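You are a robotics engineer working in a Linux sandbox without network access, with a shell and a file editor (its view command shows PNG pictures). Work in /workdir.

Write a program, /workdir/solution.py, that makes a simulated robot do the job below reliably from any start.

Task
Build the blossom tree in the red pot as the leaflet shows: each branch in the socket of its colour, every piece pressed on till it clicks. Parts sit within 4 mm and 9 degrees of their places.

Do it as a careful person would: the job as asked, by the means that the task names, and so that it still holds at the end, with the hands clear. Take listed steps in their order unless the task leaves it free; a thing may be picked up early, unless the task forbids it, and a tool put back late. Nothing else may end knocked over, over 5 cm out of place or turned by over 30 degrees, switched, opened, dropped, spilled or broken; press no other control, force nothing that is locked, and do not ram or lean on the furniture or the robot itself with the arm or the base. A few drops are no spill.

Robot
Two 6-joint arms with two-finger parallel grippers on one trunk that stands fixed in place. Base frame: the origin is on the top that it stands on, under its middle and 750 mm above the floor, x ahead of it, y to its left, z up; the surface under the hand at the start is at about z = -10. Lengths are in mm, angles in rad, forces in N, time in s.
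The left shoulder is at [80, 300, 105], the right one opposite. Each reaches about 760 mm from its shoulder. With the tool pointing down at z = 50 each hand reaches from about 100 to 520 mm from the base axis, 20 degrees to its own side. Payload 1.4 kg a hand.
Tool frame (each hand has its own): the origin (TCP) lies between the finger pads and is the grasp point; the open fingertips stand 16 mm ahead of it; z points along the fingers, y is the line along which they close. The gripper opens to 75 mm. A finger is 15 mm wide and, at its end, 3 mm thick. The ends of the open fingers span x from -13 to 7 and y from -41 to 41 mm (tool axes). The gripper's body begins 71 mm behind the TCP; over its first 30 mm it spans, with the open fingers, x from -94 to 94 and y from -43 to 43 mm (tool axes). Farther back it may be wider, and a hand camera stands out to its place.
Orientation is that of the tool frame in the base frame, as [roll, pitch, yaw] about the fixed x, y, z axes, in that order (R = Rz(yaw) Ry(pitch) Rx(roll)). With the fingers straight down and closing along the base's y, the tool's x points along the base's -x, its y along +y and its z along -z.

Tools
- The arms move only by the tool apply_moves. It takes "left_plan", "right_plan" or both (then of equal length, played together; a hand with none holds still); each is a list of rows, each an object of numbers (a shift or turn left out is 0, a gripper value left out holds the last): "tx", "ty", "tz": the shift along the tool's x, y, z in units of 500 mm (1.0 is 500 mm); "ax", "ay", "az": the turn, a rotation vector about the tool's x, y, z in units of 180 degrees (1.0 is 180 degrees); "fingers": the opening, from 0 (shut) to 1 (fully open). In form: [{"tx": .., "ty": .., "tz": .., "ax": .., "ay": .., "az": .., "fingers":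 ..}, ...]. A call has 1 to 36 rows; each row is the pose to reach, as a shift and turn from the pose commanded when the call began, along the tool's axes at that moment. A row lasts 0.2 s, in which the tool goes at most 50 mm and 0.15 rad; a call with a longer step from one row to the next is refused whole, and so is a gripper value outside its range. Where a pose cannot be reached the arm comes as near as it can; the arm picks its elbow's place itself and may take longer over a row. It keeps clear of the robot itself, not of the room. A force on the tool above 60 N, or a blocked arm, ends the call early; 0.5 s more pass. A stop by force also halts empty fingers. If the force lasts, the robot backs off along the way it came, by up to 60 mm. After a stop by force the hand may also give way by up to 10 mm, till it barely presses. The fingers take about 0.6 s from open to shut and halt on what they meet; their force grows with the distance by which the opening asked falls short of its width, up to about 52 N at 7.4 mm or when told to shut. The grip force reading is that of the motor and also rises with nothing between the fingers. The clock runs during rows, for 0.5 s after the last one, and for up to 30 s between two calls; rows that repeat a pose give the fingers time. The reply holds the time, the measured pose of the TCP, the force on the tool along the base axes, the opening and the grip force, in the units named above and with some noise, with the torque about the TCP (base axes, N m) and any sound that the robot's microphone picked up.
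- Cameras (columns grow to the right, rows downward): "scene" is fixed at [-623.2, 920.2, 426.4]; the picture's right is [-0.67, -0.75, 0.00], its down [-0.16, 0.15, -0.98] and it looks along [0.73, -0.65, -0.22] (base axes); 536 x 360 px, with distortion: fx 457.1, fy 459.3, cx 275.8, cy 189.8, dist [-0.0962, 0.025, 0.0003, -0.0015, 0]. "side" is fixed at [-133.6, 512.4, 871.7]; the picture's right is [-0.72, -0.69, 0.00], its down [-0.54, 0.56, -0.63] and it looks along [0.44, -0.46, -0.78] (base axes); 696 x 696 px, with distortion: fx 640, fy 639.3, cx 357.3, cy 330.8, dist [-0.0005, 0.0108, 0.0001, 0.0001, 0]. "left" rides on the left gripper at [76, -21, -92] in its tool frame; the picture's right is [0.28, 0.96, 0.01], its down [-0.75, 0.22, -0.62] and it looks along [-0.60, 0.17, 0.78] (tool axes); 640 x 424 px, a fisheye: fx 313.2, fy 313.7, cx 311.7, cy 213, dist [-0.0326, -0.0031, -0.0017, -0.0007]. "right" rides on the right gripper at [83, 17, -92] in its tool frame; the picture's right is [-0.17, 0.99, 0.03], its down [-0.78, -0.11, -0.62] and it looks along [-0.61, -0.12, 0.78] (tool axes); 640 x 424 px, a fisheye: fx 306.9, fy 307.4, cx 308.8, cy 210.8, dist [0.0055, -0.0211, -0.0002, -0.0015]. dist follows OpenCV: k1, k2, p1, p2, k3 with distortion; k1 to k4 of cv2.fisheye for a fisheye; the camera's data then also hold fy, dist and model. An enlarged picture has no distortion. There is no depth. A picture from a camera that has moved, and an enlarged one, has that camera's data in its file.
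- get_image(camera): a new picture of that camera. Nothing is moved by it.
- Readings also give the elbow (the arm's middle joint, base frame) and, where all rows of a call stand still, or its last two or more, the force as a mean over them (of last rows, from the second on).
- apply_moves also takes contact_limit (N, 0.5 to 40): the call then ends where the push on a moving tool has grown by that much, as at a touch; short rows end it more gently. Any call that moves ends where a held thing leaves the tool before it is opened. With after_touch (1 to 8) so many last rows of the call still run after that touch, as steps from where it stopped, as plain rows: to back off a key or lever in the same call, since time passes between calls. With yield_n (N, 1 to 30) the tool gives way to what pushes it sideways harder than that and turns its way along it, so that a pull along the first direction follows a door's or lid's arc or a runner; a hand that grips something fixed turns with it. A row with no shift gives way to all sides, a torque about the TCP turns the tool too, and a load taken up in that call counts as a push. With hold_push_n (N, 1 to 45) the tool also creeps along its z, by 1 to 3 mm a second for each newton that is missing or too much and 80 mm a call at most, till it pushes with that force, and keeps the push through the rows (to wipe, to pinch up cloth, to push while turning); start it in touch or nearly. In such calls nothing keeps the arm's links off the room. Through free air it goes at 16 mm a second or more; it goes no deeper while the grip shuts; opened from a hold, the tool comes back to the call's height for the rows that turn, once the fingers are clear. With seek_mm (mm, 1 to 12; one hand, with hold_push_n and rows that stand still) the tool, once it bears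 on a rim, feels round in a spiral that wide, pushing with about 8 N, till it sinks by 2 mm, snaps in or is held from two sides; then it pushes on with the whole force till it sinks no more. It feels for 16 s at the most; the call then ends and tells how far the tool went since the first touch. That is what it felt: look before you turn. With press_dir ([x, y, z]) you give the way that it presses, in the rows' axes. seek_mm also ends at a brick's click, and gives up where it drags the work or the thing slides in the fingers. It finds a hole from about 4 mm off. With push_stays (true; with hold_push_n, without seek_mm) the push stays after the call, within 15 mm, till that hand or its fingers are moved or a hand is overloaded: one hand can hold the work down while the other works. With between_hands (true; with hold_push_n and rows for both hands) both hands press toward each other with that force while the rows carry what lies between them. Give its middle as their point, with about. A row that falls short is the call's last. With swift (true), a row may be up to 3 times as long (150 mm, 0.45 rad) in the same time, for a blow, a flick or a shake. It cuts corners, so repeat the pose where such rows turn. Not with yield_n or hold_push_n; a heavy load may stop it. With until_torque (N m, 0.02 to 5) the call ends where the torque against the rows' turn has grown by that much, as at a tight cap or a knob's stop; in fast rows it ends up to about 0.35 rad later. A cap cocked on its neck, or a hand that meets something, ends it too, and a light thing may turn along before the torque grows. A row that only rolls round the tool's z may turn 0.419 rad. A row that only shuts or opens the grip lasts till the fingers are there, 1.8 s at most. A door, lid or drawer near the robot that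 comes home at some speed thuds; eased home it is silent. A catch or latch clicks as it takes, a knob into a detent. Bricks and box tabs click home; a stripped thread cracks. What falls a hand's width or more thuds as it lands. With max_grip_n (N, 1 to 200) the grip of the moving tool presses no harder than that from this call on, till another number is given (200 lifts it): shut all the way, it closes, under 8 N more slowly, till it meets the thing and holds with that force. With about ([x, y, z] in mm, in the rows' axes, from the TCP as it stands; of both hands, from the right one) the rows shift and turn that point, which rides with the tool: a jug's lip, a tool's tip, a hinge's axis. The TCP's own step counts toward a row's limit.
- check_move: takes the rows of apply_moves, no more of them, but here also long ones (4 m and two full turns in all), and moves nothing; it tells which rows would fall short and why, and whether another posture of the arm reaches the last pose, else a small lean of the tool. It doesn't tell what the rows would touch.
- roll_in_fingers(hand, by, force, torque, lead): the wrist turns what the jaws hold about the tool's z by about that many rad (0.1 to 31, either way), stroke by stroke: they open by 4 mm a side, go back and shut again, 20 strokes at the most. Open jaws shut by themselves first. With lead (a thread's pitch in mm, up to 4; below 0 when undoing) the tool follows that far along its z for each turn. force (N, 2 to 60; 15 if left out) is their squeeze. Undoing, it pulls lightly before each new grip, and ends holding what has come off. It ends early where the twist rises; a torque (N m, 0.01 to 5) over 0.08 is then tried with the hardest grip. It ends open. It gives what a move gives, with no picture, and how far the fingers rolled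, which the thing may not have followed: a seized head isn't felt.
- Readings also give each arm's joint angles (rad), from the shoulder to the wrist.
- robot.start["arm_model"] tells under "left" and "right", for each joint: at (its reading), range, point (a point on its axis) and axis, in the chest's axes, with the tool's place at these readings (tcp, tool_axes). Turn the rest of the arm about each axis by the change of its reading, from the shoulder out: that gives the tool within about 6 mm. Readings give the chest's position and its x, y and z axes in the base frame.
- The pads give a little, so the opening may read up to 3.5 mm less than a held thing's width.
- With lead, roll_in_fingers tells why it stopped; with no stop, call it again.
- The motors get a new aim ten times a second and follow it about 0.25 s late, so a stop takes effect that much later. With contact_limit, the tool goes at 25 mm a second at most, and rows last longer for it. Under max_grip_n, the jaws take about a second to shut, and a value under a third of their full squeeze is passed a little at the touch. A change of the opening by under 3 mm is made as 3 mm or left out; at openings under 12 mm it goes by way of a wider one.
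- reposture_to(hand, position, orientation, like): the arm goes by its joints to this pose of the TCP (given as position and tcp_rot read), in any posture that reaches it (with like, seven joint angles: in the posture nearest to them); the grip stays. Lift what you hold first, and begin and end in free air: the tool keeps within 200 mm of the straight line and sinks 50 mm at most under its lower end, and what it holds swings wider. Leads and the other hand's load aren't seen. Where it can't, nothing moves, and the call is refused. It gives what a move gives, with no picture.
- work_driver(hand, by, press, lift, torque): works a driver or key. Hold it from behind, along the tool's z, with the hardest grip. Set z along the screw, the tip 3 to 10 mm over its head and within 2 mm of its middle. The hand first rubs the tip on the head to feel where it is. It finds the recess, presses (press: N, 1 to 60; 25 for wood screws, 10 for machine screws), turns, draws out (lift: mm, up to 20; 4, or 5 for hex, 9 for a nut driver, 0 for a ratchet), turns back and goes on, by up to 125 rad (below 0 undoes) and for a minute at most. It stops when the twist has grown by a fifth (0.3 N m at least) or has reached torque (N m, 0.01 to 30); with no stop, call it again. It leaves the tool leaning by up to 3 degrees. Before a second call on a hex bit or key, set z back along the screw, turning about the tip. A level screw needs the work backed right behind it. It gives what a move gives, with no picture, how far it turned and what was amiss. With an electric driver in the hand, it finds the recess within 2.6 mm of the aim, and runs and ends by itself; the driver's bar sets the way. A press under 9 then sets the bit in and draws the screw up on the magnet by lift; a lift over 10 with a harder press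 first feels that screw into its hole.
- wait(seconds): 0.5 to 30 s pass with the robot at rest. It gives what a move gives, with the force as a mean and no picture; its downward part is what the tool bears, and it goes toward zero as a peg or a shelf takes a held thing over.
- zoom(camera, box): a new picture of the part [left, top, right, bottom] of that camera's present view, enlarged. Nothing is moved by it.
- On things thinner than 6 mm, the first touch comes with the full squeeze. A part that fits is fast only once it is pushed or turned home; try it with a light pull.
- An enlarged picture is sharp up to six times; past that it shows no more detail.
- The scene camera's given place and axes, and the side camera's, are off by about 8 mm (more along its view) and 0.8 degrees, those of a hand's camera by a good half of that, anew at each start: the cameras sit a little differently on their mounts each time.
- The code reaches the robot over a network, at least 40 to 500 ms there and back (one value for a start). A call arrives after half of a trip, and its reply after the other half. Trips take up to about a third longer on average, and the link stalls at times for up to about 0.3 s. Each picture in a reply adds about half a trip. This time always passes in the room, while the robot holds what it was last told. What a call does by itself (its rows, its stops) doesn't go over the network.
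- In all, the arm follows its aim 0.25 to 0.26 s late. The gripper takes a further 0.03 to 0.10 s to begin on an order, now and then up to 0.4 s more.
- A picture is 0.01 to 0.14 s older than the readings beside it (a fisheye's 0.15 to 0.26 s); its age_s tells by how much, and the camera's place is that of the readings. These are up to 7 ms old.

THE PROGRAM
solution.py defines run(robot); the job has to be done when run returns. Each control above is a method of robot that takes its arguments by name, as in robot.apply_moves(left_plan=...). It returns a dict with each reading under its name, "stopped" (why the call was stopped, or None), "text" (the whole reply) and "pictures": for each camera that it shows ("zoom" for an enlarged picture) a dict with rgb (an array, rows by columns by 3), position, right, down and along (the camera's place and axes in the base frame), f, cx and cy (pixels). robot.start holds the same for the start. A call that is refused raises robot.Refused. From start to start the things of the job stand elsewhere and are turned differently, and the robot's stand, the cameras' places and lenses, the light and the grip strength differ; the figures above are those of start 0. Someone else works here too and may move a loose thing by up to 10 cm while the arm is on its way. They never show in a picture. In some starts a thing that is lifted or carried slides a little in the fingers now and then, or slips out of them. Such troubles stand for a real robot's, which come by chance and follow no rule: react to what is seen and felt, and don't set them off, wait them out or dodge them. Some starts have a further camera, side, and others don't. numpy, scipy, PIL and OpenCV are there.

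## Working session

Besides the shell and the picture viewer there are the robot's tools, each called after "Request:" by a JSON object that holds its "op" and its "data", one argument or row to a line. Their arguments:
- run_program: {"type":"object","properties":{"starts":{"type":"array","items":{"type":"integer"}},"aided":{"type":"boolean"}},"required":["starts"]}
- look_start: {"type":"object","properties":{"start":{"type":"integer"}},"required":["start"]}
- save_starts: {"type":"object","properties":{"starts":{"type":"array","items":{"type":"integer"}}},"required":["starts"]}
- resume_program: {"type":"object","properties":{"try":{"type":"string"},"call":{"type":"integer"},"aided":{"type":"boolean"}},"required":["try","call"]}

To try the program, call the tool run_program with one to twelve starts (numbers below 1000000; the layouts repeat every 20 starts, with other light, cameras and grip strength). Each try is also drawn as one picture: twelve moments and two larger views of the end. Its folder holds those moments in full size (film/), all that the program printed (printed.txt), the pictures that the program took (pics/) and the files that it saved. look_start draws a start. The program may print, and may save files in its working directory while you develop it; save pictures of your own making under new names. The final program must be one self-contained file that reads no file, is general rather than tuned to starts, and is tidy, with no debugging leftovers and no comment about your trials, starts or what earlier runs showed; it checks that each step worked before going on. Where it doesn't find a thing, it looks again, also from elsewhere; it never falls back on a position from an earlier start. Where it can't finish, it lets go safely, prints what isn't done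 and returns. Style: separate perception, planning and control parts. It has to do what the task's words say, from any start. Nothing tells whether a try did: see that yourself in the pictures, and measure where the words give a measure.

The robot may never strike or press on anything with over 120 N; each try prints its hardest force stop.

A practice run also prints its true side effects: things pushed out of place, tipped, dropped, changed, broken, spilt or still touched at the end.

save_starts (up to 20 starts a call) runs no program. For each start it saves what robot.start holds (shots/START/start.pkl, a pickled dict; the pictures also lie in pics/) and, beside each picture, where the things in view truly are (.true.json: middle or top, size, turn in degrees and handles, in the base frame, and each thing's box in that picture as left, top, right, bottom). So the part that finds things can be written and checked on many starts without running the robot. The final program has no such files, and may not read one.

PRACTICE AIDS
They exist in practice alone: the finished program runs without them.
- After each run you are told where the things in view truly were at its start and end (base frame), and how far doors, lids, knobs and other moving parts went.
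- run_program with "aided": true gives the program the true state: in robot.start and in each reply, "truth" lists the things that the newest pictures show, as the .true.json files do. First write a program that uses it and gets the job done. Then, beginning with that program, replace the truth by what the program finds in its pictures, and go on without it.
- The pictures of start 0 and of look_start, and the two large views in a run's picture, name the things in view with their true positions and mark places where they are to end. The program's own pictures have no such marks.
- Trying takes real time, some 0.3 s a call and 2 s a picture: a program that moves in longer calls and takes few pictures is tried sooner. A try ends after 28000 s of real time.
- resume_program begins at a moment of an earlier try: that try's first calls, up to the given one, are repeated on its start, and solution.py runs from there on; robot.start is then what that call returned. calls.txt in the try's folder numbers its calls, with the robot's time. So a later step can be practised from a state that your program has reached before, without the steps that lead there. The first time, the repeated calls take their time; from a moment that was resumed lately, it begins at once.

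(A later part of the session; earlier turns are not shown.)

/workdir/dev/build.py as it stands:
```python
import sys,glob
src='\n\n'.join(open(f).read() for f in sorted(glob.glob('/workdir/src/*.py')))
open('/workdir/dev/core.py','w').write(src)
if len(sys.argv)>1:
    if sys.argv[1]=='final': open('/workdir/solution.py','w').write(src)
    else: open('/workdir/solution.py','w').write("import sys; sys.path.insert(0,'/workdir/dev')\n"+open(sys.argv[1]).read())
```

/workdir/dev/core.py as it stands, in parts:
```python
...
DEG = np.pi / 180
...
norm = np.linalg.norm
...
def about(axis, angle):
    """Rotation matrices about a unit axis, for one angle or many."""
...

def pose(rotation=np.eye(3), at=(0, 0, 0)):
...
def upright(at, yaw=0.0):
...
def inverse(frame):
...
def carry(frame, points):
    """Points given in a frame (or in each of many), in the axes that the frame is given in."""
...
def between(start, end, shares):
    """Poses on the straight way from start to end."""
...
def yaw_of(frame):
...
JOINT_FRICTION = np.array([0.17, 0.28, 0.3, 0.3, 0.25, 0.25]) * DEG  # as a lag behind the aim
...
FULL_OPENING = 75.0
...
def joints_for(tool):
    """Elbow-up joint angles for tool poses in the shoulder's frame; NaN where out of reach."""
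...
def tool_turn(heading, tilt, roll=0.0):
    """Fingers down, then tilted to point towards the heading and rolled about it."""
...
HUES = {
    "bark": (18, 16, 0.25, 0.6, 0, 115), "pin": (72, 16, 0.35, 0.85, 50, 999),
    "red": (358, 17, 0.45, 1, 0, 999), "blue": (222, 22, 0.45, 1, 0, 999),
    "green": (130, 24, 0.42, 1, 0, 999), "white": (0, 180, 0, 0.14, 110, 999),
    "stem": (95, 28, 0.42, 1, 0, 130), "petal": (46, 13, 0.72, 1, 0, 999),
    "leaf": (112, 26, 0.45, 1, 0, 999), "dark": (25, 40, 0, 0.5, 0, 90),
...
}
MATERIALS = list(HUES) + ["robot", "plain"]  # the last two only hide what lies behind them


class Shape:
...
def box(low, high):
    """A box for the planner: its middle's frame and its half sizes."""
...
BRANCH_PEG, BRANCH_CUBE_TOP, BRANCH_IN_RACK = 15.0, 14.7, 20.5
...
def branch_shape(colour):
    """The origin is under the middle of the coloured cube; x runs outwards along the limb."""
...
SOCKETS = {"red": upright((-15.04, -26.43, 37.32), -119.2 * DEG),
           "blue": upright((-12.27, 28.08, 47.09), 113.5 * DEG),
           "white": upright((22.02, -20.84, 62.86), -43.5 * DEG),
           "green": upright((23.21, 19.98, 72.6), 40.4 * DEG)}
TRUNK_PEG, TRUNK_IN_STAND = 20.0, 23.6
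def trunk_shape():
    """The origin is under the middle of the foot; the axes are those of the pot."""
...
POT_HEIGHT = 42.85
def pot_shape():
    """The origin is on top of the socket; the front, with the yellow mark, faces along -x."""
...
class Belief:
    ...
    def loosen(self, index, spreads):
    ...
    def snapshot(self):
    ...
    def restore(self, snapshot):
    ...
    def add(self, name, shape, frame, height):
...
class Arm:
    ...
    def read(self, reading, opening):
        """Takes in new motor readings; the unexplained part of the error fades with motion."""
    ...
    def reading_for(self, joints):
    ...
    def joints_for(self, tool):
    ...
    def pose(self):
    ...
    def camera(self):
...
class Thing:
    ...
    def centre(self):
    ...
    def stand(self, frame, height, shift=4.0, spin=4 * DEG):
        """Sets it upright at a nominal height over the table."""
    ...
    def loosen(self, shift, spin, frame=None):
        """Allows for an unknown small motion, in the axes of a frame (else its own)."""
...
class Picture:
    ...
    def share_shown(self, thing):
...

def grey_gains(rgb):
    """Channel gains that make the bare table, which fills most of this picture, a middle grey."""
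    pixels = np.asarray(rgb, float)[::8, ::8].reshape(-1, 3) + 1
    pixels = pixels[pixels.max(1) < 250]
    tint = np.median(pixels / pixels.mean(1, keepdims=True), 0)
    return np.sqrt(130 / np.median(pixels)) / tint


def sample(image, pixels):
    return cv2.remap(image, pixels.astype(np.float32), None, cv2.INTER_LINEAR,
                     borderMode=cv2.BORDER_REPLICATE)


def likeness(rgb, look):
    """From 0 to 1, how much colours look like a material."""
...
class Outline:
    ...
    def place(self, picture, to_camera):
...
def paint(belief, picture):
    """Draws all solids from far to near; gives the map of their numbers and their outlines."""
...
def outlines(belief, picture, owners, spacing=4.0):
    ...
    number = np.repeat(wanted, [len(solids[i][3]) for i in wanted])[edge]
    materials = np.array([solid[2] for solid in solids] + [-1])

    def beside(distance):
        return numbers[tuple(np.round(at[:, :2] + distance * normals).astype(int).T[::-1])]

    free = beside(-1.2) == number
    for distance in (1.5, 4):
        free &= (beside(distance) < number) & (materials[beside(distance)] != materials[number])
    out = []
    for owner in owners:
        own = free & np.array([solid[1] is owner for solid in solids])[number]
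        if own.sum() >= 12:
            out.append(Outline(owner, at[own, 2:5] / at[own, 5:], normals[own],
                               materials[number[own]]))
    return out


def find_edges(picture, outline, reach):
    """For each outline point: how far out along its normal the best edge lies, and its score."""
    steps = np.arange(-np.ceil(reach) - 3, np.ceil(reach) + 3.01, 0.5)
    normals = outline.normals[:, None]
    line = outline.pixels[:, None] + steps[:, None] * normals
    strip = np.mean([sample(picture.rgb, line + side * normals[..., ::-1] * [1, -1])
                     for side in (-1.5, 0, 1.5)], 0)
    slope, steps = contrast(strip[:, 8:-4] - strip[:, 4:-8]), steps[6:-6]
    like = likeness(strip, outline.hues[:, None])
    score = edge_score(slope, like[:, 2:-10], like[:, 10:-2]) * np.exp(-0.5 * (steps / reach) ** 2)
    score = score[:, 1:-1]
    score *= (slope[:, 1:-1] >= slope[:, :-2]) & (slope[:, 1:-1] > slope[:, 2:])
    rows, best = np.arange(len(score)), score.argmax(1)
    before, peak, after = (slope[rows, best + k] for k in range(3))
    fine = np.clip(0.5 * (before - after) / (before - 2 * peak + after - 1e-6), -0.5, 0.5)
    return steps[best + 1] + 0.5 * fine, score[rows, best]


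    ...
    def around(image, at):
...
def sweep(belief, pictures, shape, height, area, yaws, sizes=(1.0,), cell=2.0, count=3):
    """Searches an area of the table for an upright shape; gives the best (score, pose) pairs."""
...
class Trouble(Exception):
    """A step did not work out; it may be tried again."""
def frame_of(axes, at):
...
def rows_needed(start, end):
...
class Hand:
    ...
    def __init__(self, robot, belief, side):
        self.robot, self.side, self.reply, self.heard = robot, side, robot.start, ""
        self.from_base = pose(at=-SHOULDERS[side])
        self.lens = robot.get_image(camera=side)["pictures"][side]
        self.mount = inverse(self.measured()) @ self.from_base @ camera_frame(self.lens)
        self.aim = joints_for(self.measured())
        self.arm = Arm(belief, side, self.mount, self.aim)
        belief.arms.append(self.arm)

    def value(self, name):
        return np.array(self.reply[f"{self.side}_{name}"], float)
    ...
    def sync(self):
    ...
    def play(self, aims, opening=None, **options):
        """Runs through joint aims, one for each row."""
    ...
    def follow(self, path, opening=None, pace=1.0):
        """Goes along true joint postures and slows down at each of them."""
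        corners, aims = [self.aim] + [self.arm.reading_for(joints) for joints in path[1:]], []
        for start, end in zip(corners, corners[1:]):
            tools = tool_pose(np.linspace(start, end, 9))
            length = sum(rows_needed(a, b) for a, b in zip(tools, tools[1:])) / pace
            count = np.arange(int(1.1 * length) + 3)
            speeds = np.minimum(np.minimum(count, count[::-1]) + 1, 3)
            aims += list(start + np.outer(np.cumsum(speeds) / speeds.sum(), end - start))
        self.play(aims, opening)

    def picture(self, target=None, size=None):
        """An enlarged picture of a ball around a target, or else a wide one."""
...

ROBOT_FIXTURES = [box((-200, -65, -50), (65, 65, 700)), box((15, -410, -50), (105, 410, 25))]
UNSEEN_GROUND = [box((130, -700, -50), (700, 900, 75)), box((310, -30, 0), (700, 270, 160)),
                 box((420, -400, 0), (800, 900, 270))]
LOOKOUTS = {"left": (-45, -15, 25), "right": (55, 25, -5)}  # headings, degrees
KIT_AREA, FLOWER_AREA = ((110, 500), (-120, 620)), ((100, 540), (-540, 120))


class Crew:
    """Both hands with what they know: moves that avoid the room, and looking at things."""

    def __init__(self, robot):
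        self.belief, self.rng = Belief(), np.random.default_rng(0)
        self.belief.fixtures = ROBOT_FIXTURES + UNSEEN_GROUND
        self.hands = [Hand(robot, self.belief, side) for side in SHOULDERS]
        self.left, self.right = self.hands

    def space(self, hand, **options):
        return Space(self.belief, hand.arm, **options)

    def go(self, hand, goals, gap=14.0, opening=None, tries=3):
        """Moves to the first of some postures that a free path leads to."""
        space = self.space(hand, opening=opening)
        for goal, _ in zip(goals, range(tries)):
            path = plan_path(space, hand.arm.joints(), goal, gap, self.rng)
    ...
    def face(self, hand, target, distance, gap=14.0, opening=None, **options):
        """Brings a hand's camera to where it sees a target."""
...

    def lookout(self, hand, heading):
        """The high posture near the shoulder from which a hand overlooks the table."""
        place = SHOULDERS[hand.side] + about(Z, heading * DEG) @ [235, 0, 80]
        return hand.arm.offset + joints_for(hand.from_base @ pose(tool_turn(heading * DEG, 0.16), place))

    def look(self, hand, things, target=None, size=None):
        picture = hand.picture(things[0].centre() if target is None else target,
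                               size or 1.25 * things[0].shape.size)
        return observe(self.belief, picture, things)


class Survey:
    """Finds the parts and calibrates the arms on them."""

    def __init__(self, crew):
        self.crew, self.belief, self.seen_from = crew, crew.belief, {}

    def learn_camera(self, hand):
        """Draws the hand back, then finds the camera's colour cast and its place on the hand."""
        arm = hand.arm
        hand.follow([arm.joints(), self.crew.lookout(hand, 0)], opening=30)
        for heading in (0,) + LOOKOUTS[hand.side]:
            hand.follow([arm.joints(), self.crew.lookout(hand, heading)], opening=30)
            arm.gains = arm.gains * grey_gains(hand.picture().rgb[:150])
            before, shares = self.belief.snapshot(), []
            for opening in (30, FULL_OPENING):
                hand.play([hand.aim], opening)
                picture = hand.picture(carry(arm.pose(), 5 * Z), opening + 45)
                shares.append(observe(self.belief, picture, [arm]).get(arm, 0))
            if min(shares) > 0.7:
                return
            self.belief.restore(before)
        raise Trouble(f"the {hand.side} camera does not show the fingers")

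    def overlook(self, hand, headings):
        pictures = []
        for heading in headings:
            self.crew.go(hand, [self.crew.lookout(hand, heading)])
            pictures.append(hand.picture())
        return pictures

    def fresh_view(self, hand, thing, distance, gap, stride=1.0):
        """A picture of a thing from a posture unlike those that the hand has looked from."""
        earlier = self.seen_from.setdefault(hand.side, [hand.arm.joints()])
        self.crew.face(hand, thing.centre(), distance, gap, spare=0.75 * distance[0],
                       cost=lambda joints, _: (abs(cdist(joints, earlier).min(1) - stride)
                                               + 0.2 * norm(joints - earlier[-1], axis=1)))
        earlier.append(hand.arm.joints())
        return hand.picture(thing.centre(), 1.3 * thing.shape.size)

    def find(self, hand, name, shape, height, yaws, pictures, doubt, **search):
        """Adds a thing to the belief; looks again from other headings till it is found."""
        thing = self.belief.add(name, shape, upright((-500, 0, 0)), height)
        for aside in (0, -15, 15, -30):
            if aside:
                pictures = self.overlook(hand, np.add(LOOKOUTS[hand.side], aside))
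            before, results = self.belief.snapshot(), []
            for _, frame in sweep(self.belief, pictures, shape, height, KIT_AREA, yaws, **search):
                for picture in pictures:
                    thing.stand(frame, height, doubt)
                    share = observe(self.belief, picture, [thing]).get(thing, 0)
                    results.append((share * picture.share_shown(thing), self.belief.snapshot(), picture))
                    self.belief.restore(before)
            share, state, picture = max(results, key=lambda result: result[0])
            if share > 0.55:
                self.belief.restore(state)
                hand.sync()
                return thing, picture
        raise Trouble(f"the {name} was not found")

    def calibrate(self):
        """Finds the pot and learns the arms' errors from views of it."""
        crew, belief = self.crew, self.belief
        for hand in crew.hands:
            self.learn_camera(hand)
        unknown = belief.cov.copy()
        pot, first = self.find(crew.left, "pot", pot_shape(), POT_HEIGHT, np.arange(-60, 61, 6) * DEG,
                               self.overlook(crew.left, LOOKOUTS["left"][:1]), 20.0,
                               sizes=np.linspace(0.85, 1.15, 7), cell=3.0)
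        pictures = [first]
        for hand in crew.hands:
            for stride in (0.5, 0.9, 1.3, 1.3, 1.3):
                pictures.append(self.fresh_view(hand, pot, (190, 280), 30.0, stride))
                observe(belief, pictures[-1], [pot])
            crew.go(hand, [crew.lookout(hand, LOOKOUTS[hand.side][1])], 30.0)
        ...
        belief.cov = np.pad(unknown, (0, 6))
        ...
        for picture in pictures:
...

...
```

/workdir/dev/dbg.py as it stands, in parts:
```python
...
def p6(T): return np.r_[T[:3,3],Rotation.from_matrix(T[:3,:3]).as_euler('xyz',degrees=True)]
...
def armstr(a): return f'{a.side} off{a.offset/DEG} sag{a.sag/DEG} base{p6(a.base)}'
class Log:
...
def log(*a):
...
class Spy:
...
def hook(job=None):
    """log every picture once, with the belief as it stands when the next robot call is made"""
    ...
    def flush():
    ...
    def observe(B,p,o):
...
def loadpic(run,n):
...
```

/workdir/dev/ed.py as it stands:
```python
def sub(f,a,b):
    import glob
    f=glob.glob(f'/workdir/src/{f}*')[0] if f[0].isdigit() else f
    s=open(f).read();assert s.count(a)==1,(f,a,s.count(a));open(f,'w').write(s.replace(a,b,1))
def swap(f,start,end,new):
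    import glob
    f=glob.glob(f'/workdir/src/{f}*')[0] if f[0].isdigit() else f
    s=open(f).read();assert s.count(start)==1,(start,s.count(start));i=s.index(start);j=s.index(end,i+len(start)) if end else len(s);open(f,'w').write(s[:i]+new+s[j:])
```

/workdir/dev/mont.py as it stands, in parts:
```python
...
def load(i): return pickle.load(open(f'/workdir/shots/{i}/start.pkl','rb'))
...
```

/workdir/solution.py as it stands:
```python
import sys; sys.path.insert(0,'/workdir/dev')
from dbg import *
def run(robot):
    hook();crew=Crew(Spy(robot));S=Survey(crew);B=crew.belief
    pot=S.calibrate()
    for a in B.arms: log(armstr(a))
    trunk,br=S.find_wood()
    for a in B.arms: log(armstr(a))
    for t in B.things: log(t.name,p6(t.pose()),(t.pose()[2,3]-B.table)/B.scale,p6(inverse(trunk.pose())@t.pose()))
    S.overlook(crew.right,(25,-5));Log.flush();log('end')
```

View /workdir/view/a.png

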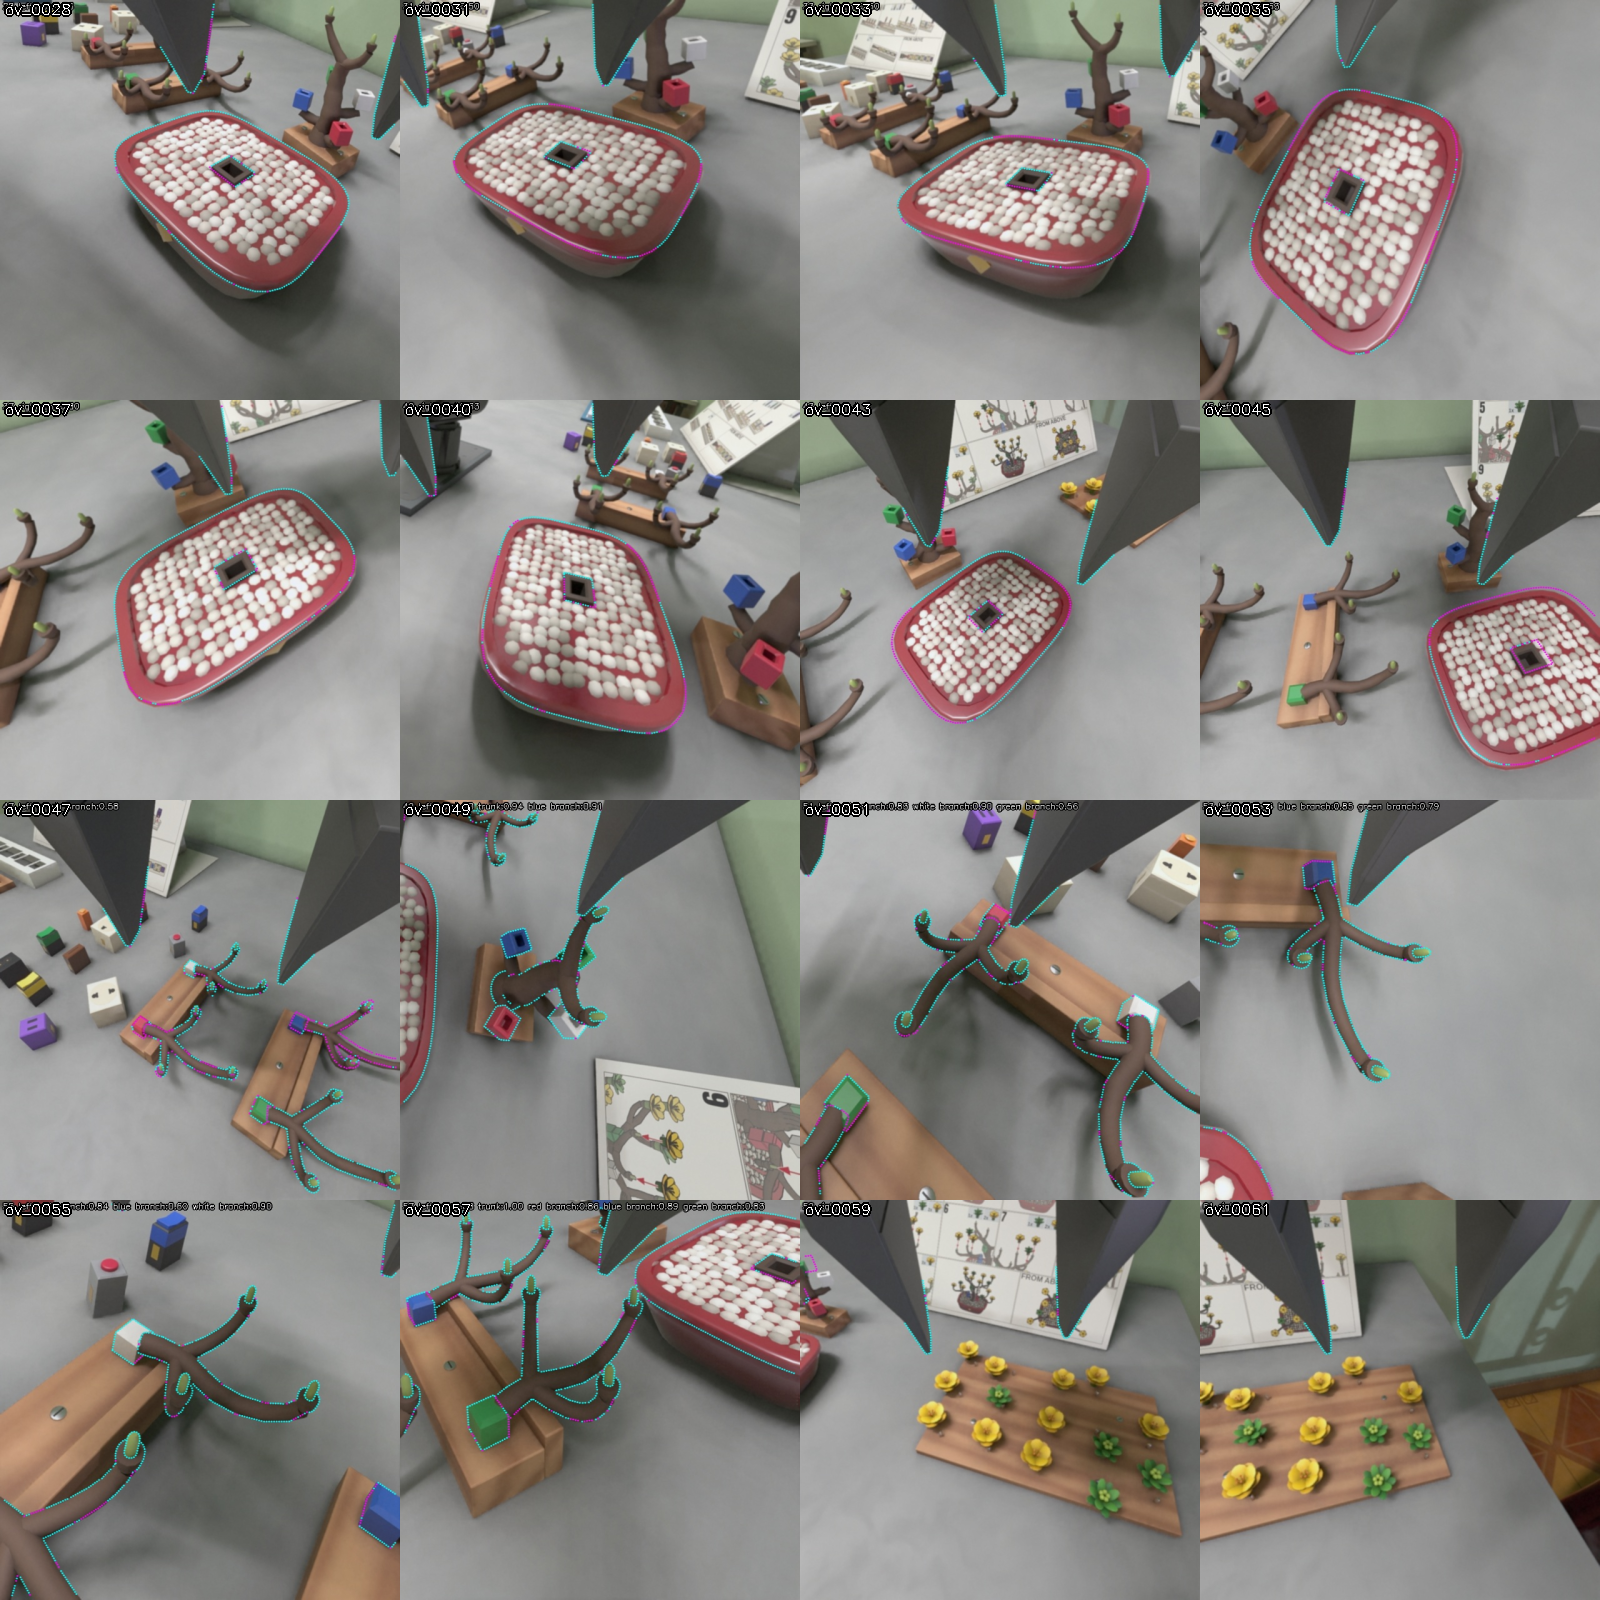

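```bash
cd /workdir/dev; cat > f1.py <<'E'
from dbg import *
import json
R='013_start0'
last=loadpic(R,61);B=last.arm.belief;tr=[t for t in B.things if t.name=='trunk'][0]
F=upright([*tr.pose()[:2,3],B.table],yaw_of(tr.pose()));print(B.table,p6(F))
def ray(n,u,v):
    p=loadpic(R,n);a=[a for a in B.arms if a.side==p.arm.side][0];a.read(p.reading,75);C=inverse(F)@a.camera()
    px=np.array([640-u*1.6,640-v*1.6]);d=C[:3,:3]@np.r_[(px-p.middle)/p.focal,1];return C[:3,3],d
def hit(t,n,pts,z):
    for u,v in pts:
        o,d=ray(n,u,v);print(t,n,o+d*(z-o[2])/d[2])
hit('leaf',49,[(197,259),(206,400)],0);hit('leaf',59,[(126,106),(313,146)],0);hit('leaf',61,[(162,136)],0);hit('leaf',43,[(297,50)],0)
hit('wall',45,[(0,72),(280,88)],0);hit('wall',49,[(300,5),(385,280)],0)
hit('leafrear',45,[(283,80),(293,130)],0)
hit('rack',45,[(97,194),(78,322),(135,324)],20.5);hit('rack',47,[(121,240),(155,255),(190,162),(231,315),(280,330),(287,212)],20.5)
hit('rack',57,[(73,285),(145,245)],20.5);hit('rail',57,[(140,243),(163,232)],25)
hit('stand',49,[(79,143),(73,232),(132,243),(135,150)],23.6);hit('stand',43,[(99,160),(120,187),(162,160)],23.6)
hit('leaf2',47,[(185,95),(220,52)],0)
hit('clutter',47,[(110,222),(45,245),(178,155),(200,132),(110,143)],0)
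hit('board',59,[(116,250),(381,333),(165,158),(363,198)],10)
hit('edge',61,[(400,355),(245,110)],0)
c=json.load(open('../start0/pics/000_side.json'));print(c.keys())
C=inverse(F)@frame_of([c['right'],c['down'],c['along']],c['position'])
for (u,v),y in (((180,162),None),((360,62),None),((412,203),None)):
    d=C[:3,:3]@np.array([(u-c['cx'])/c['f'],(v-c['cy'])/c['f'],1]);o=C[:3,3]
    print([ (o+d*(z-o[2])/d[2]).round() for z in (0,200,220,240,260)])
E
python3 f1.py
```

```text
-7.780355677766524 [409.97 147.24  -7.78   0.     0.     4.6 ]
leaf 49 [100.63 -39.72   0.  ]
leaf 49 [ 100.83 -131.32    0.  ]
leaf 59 [  85.64 -168.77    0.  ]
leaf 59 [  88.77 -504.29    0.  ]
leaf 61 [  41.64 -484.78    0.  ]
leaf 43 [  81.97 -474.91    0.  ]
wall 45 [354.95 476.44   0.  ]
wall 45 [202.93 -96.05   0.  ]
wall 49 [328.89 337.77   0.  ]
wall 49 [334.51 -36.26   0.  ]
leafrear 45 [ 230.17 -112.92    0.  ]
leafrear 45 [ 82.54 -71.8    0.  ]
rack 45 [-10.62 218.15  20.5 ]
rack 45 [-138.32  216.31   20.5 ]
rack 45 [-146.76  168.97   20.5 ]
rack 47 [-139.95  346.97   20.5 ]
rack 47 [-133.    307.82   20.5 ]
rack 47 [-13.23 345.8   20.5 ]
rack 47 [-137.42  221.04   20.5 ]
rack 47 [-125.03  181.79   20.5 ]
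rack 47 [-15.38 212.    20.5 ]
rack 57 [-138.82  216.57   20.5 ]
rack 57 [-138.95  181.4    20.5 ]
rail 57 [-139.94  184.79   25.  ]
rail 57 [-140.62  173.08   25.  ]
stand 49 [-29.08  34.93  23.6 ]
stand 49 [-26.14 -32.96  23.6 ]
stand 49 [ 23.73 -34.89  23.6 ]
stand 49 [24.54 38.97 23.6 ]
stand 43 [16.52 33.8  23.6 ]
stand 43 [-40.45  30.23  23.6 ]
stand 43 [-34.93 -31.97  23.6 ]
leaf2 47 [135.94 456.65   0.  ]
leaf2 47 [332.96 488.83   0.  ]
clutter 47 [-126.47  383.15    0.  ]
clutter 47 [-183.64  422.46    0.  ]
clutter 47 [  3.03 378.05   0.  ]
clutter 47 [ 63.29 377.44   0.  ]
clutter 47 [-33.52 479.77   0.  ]
board 59 [-165.91 -270.2    10.  ]
board 59 [-175.82 -531.08   10.  ]
board 59 [ -25.82 -277.6    10.  ]
board 59 [ -14.2  -556.27   10.  ]
edge 61 [-286.64 -634.99    0.  ]
edge 61 [  87.35 -654.34    0.  ]
dict_keys(['position', 'right', 'down', 'along', 'f', 'cx', 'cy', 'fy', 'dist', 'model', 'age_s'])
[array([ 559., -273.,    0.]), array([ 315., -119.,  200.]), array([ 291., -103.,  220.]), array([266., -88., 240.]), array([242., -72., 260.])]
[array([ 522., -872.,    0.]), array([ 287., -581.,  200.]), array([ 263., -552.,  220.]), array([ 240., -523.,  240.]), array([ 216., -494.,  260.])]
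[array([  70., -489.,    0.]), array([ -63., -285.,  200.]), array([ -76., -265.,  220.]), array([ -89., -244.,  240.]), array([-103., -224.,  260.])]
```

```bash
cd /workdir/dev; ls ../shots/*/pics/000_side.png | wc -l; python3 m.py a 4 450 $(ls ../shots/*/pics/000_side.png | head -12) 2>&1 | tail -1; ls ../shots/*/pics/000_side.png | head -12
```

```text
20
../shots/0/pics/000_side.png
../shots/1/pics/000_side.png
../shots/10/pics/000_side.png
../shots/11/pics/000_side.png
../shots/12/pics/000_side.png
../shots/13/pics/000_side.png
../shots/14/pics/000_side.png
../shots/15/pics/000_side.png
../shots/16/pics/000_side.png
../shots/17/pics/000_side.png
../shots/18/pics/000_side.png
../shots/19/pics/000_side.png
```

View /workdir/view/a.png

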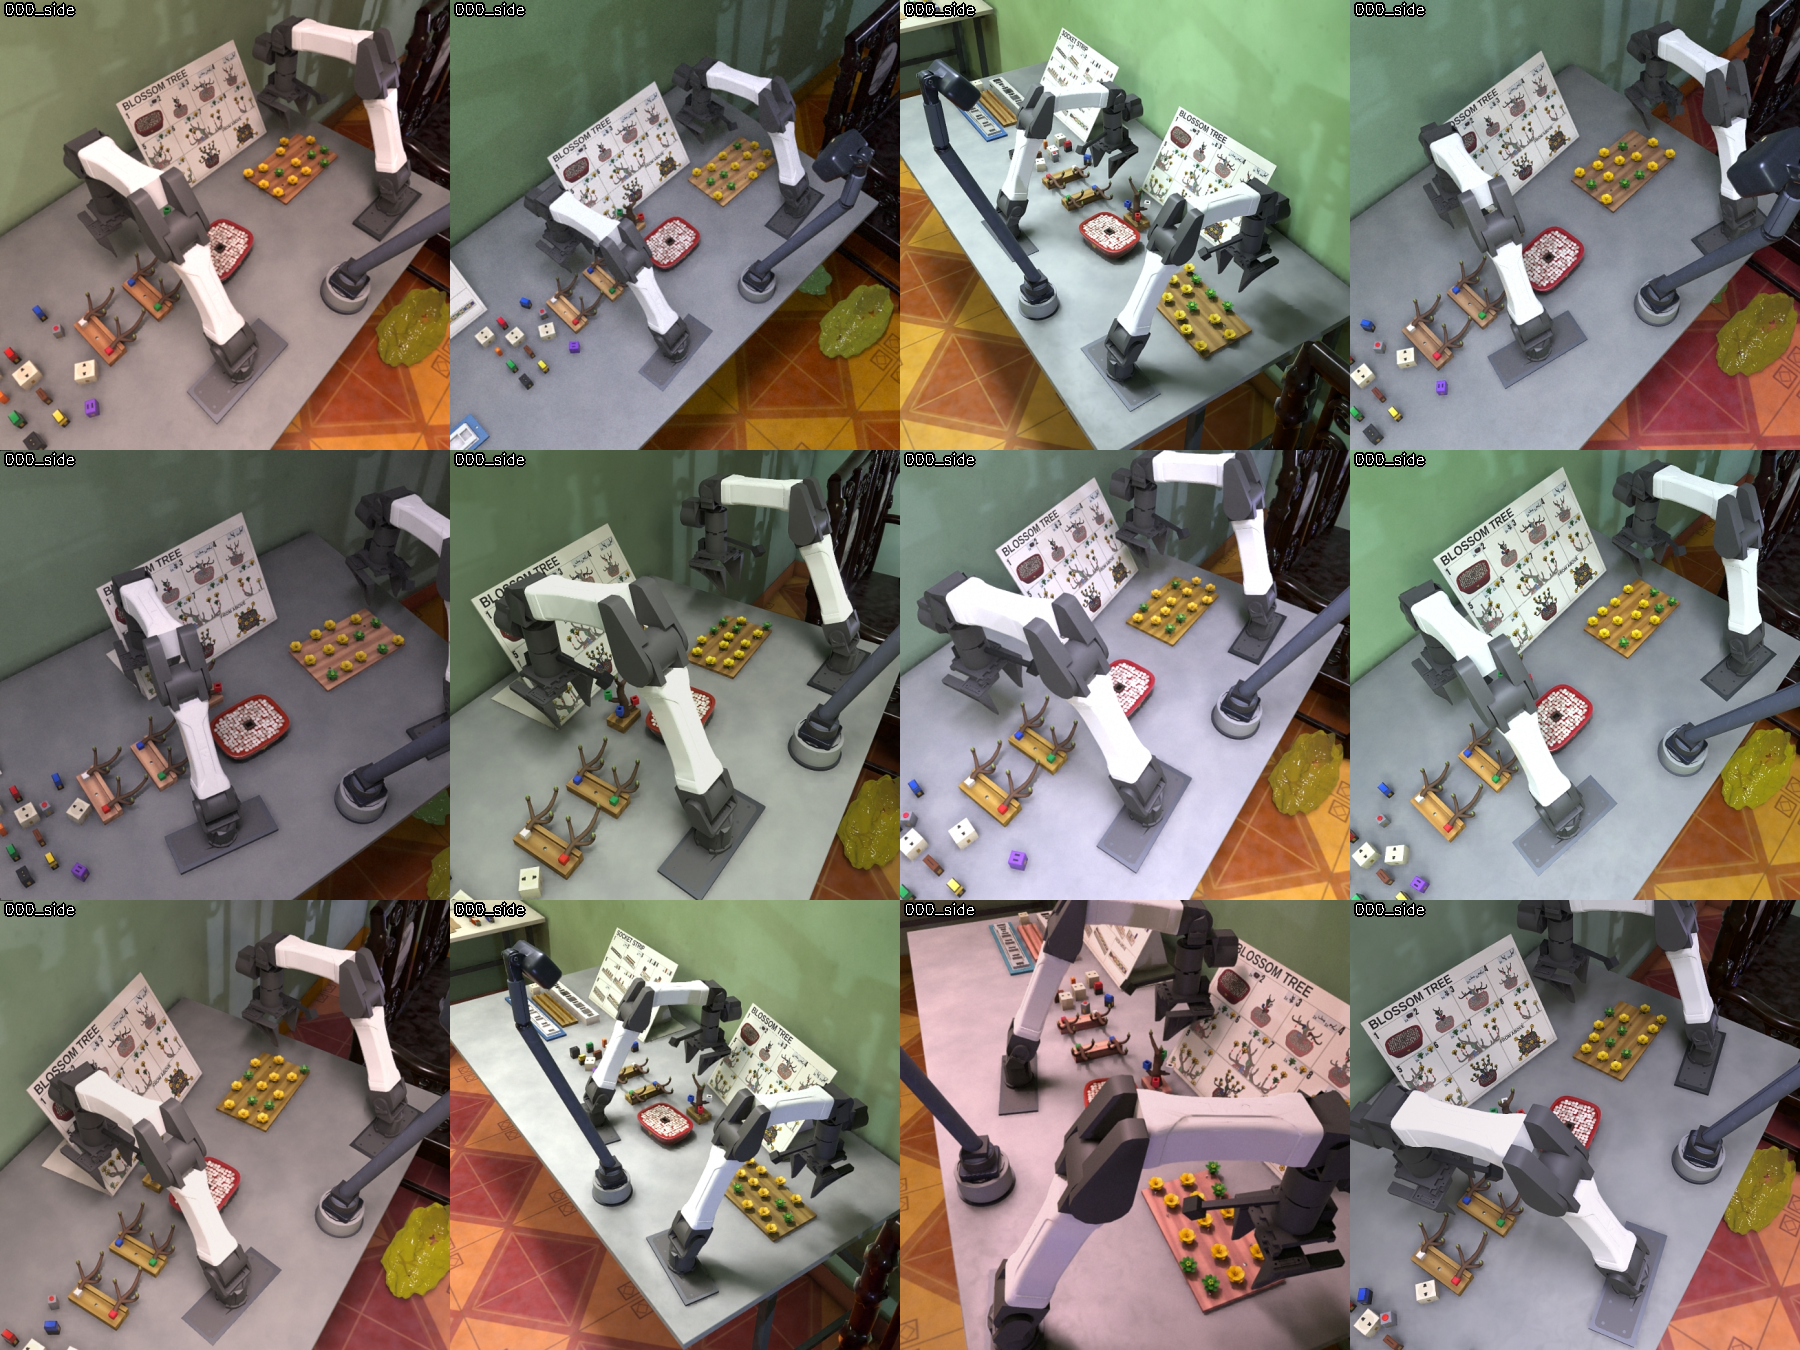

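```bash
cd /workdir/dev; cat > p1.py <<'E'
from ed import *
swap('30','def grey_gains','def sample','''def grey_gains(rgb):
    """Channel gains that make the commonest tint, that of table and fingers, a middle grey."""
    pixels = np.asarray(rgb, float)[::16, ::16].reshape(-1, 3) + 1
    pixels = pixels[(pixels.max(1) < 250) & (pixels.min(1) > 0.45 * pixels.max(1))]
    tints = pixels / pixels.mean(1, keepdims=True)
    alike = cdist(tints, tints) < 0.07
    grey = alike[alike.sum(1).argmax()]
    return np.sqrt(130 / np.percentile(pixels[grey], 60)) / np.median(tints[grey], 0)


''')
sub('30','''        free &= (beside(distance) < number) & (materials[beside(distance)] != materials[number])
''','''        behind = materials[beside(distance)]
        free &= (beside(distance) < number) & (behind != materials[number]) & (behind != PLAIN)
''')
sub('20','''# the last two only hide what lies behind them
''','''# the last two only hide what lies behind them
PLAIN = MATERIALS.index("plain")
''')
sub('30','def find_edges','''def colour_share(belief, picture, thing, material):
    """How far the picture shows a material where the belief expects it on a thing."""
    numbers, solids = paint(belief, picture)
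    own = [solid[1] is thing and MATERIALS[solid[2]] == material for solid in solids]
    pixels = picture.rgb[np.array(own + [False])[numbers]]
    return likeness(pixels[None], HUES[material]).mean() if len(pixels) > 20 else 0.0


def find_edges''')
sub('50','''        belief.arms.append(self.arm)
''','''        belief.arms.append(self.arm)
        self.lags = np.outer([-1, 1], JOINT_FRICTION)  # of each joint, going down and going up
''')
sub('50','''        self.play(aims, opening)

''','''        self.play(aims + 2 * aims[-1:], opening)
        way = np.clip((corners[-1] - corners[-2]) / (2 * JOINT_FRICTION), -1, 1)
        self.lags = self.aim - self.arm.reading + 0.8 * JOINT_FRICTION * ([[-1], [1]] - way)

    def creep(self, tools, opening=None):
        """Goes through true tool poses, aiming past each by the lag that friction causes."""
        arm, aims = self.arm, []
        start, at, lag, way = arm.reading, arm.reading, self.aim - arm.reading, np.zeros(6)
        for joints in arm.joints_for(tools):
            wanted = arm.reading_for(joints)
            moves = abs(wanted - at) > 0.025 * DEG
            way, at = np.where(moves, np.sign(wanted - at), way), np.where(moves, wanted, at)
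            lag = np.select([way < 0, way > 0], self.lags, lag)
            aims.append(at + lag)
        self.play(aims + aims[-1:], opening)
        gone = abs(arm.reading - start)
        change = self.aim - arm.reading - lag + way * 0.04 * DEG * (gone < 0.02 * DEG)
        learns = np.array([way < 0, way > 0]) | (gone > DEG)
        self.lags = self.lags + learns * np.clip(change, -JOINT_FRICTION, JOINT_FRICTION)

    def line(self, goal, step=6.0, opening=None):
        """Goes straight to a true tool pose, by a step for each row and slower at the end."""
        start = self.arm.pose()
        count = int(40 * rows_needed(start, goal) / step + 0.5) + 1
        self.creep(between(start, goal, 1 - np.linspace(1, 0, count + 1)[1:] ** 1.5), opening)

    def settle(self, goal, point=(0, 0, 0), within=0.3):
        """Homes in on a true tool pose, till a point of the tool is near enough to its place."""
        for _ in range(6):
            if norm(carry(goal, point) - carry(self.arm.pose(), point)) < within:
                break
            self.line(goal)

''')
swap('60','ROBOT_FIXTURES =','class Crew','''ROBOT_FIXTURES = [box((-200, -65, -50), (65, 65, 700)), box((15, -410, -50), (105, 410, 25))]
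UNSEEN_GROUND = [box((130, -700, -50), (700, 900, 75)), box((310, -30, 0), (700, 270, 160)),
                 box((420, -400, 0), (800, 900, 270))]
# Where a hand goes to overlook the table: its bearing from the shoulder and its heading, degrees.
LOOKOUTS = {"left": ((-45, -45), (-15, -15), (25, 25), (-35, 65)),
            "right": ((55, 55), (25, 25), (-5, -5), (50, -50))}
KIT_AREA, FLOWER_AREA = ((110, 500), (-120, 620)), ((100, 540), (-540, 120))


def furniture(trunk, branches):
    """Boxes around the stand, the racks, the leaflet, the wall and the neighbouring work place."""
    leaning = pose(about(Y, 14 * DEG), (62, 0, -TRUNK_IN_STAND))
    leaflet = box((0, -580, -40), (300, 120, 300))
    around_stand = [box((-27, -38, -40), (27, 38, 0)), (leaning @ leaflet[0], leaflet[1]),
                    box((260, -900, -40), (600, 1200, 900)), box((-300, 375, -40), (300, 1200, 25)),
                    box((100, 430, -40), (300, 1200, 270))]
    parts = [(trunk, part) for part in around_stand]
    parts += [(branch, box((-19, -50, -40), (28, 50, 5))) for branch in branches]
    return [(upright(thing.pose()[:3, 3], yaw_of(thing.pose())) @ middle, half)
            for thing, (middle, half) in parts]


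''')
swap('60','    def lookout','    def look(','''    def lookout(self, hand, bearing, heading):
        """A high posture near the shoulder from which a hand overlooks the table."""
        tool = pose(tool_turn(heading * DEG, 0.16), about(Z, bearing * DEG) @ [235, 0, 80])
        tool[:3, :3] = tool_turn(bearing * DEG, 0.16) @ about(Z, (bearing - heading) * DEG)
        return hand.arm.offset + joints_for(tool)

''')
sub('60','''        tool = pose(tool_turn(heading * DEG, 0.16), about(Z, bearing * DEG) @ [235, 0, 80])
        tool[:3, :3] = tool_turn(bearing * DEG, 0.16) @ about(Z, (bearing - heading) * DEG)
        return hand.arm.offset + joints_for(tool)
''','''        tool = pose(tool_turn(0, 0.16) @ about(Z, (bearing - heading) * DEG), (235, 0, 80))
        return hand.arm.offset + joints_for(upright((0, 0, 0), bearing * DEG) @ tool)
''')
swap('60','class Survey',None,'''class Survey:
    """Finds the parts and calibrates the arms on them."""

    def __init__(self, crew):
        self.crew, self.belief, self.seen_from = crew, crew.belief, {}

    def learn_camera(self, hand):
        """Draws the hand back, then finds the camera's colour cast and its place on the hand."""
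        arm = hand.arm
        for lookout in ((0, 0),) + LOOKOUTS[hand.side]:
            hand.follow([arm.joints(), self.crew.lookout(hand, *lookout)], opening=30)
            arm.gains = np.ones(3)
            arm.gains = grey_gains(hand.picture().rgb)
            before, shares = self.belief.snapshot(), []
            for opening in (30, FULL_OPENING):
                hand.play([hand.aim], opening)
                picture = hand.picture(carry(arm.pose(), 5 * Z), opening + 45)
                shares.append(observe(self.belief, picture, [arm]).get(arm, 0))
            if min(shares) > 0.7:
                return
            self.belief.restore(before)
        raise Trouble(f"the {hand.side} camera does not show the fingers")

    def overlook(self, hand, lookouts):
        pictures = []
        for lookout in lookouts:
            self.crew.go(hand, [self.crew.lookout(hand, *lookout)])
            pictures.append(hand.picture())
        return pictures

    def fresh_view(self, hand, target, size, distance, gap, stride=1.0):
        """A picture of a target from a posture unlike those that the hand has looked from."""
        earlier = self.seen_from.setdefault(hand.side, [hand.arm.joints()])
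        self.crew.face(hand, target, distance, gap, spare=0.75 * distance[0],
                       cost=lambda joints, _: (abs(cdist(joints, earlier).min(1) - stride)
                                               + 0.2 * norm(joints - earlier[-1], axis=1)))
        earlier.append(hand.arm.joints())
        return hand.picture(target, size)

    def find(self, hand, name, shape, colour, height, yaws, pictures, doubt=3.0, **search):
        """Adds a thing to the belief; looks again from other places till it is found."""
        belief = self.belief
        thing = belief.add(name, shape, upright((-500, 0, 0)), height)
        for aside in (0, -15, 15, -30):
            if aside:
                pictures = self.overlook(hand, np.add(LOOKOUTS[hand.side], aside))
            before, results = belief.snapshot(), []
            for _, frame in sweep(belief, pictures, shape, height, KIT_AREA, yaws, **search):
                for picture in pictures:
                    thing.stand(frame, height, doubt)
                    share = observe(belief, picture, [thing]).get(thing, 0)
                    if share and colour_share(belief, picture, thing, colour) > 0.5:
                        results.append((share * picture.share_shown(thing), belief.snapshot()))
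                    belief.restore(before)
            share, state = max(results, key=lambda result: result[0], default=(0, None))
            if share > 0.55:
                belief.restore(state)
                hand.sync()
                return thing
        raise Trouble(f"the {name} was not found")

    def calibrate(self, hand, things, gap):
        """Learns an arm's errors from several views of some things."""
        belief, pictures = self.belief, []
        unknown = belief.cov.copy()
        for stride in (0.0, 0.5, 0.9, 1.3, 1.3, 1.3):
            target = np.mean([thing.centre() for thing in things], 0)
            pictures.append(self.fresh_view(hand, target, 270, (190, 280), gap, stride))
            observe(belief, pictures[-1], things)
        # The first updates were linearised far from the truth, so the pictures are taken in anew.
        belief.cov = unknown
        for picture in pictures:
            observe(belief, picture, things)
        self.crew.go(hand, [self.crew.lookout(hand, *LOOKOUTS[hand.side][0])], gap)

    def find_wood(self):
        """Finds the pot, the trunk and the branches, and from them the furniture around."""
        crew, belief, left = self.crew, self.belief, self.crew.left
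        for hand in crew.hands:
            self.learn_camera(hand)
        pot = self.find(left, "pot", pot_shape(), "red", POT_HEIGHT, np.arange(-60, 61, 6) * DEG,
                        self.overlook(left, LOOKOUTS["left"][:1]), 20.0,
                        sizes=np.linspace(0.85, 1.15, 7), cell=3.0)
        self.calibrate(left, [pot], 30.0)
        pictures = self.overlook(left, LOOKOUTS["left"])
        trunk = self.find(left, "trunk", trunk_shape(), "bark", TRUNK_IN_STAND,
                          np.arange(0, 360, 6) * DEG, pictures)
        branches = {colour: self.find(left, f"{colour} branch", branch_shape(colour), colour,
                                      BRANCH_IN_RACK, np.arange(0, 360, 3) * DEG, pictures)
                    for colour in SOCKETS}
        for branch in branches.values():
            branch.loosen(0, DEG)
        for thing in [*branches.values(), trunk]:
            belief.fixtures = ROBOT_FIXTURES + furniture(trunk, branches.values())
            picture = self.fresh_view(left, thing.centre(), 1.3 * thing.shape.size, (150, 240), 30.0)
            observe(belief, picture, belief.things)
        belief.fixtures = ROBOT_FIXTURES + furniture(trunk, branches.values())
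        crew.go(left, [crew.lookout(left, 0, 0)])
        belief.fixtures.append(box((100, -600, -50), (600, 0, 40)))
        self.calibrate(crew.right, [pot, trunk], 35.0)
        return pot, trunk, branches
''')
E
python3 p1.py
cat >> dbg.py <<'E'
def save(name,**st):
    Log.flush();pickle.dump(st,open(f'ck_{name}.pkl','wb'));log('CHECKPOINT',name,Log.calls)
def load(run,name,robot):
    st=pickle.load(open(f'/workdir/runs/{run}/ck_{name}.pkl','rb'));sp=Spy(robot)
    for h in st['crew'].hands: h.robot=sp;h.reply=robot.start
    return st
def rep(h): return f"{h.side} F{h.value('contact_force')} op{h.value('opening')} g{h.value('gripper_force')} tcp{p6(h.arm.pose())}"
E
cat > e1.py <<'E'
from dbg import *
def run(robot):
    hook();crew=Crew(Spy(robot));S=Survey(crew);B=crew.belief
    pot,trunk,br=S.find_wood()
    for a in B.arms: log(armstr(a),a.gains)
    for t in B.things: log(t.name,p6(t.pose()),(t.pose()[2,3]-B.table)/B.scale,p6(inverse(trunk.pose())@t.pose()))
    save('wood',crew=crew,pot=pot,trunk=trunk,br=br)
    S.overlook(crew.right,LOOKOUTS['right']);Log.flush();log('end')
E
python3 build.py e1.py
```

```text
(no output)
```

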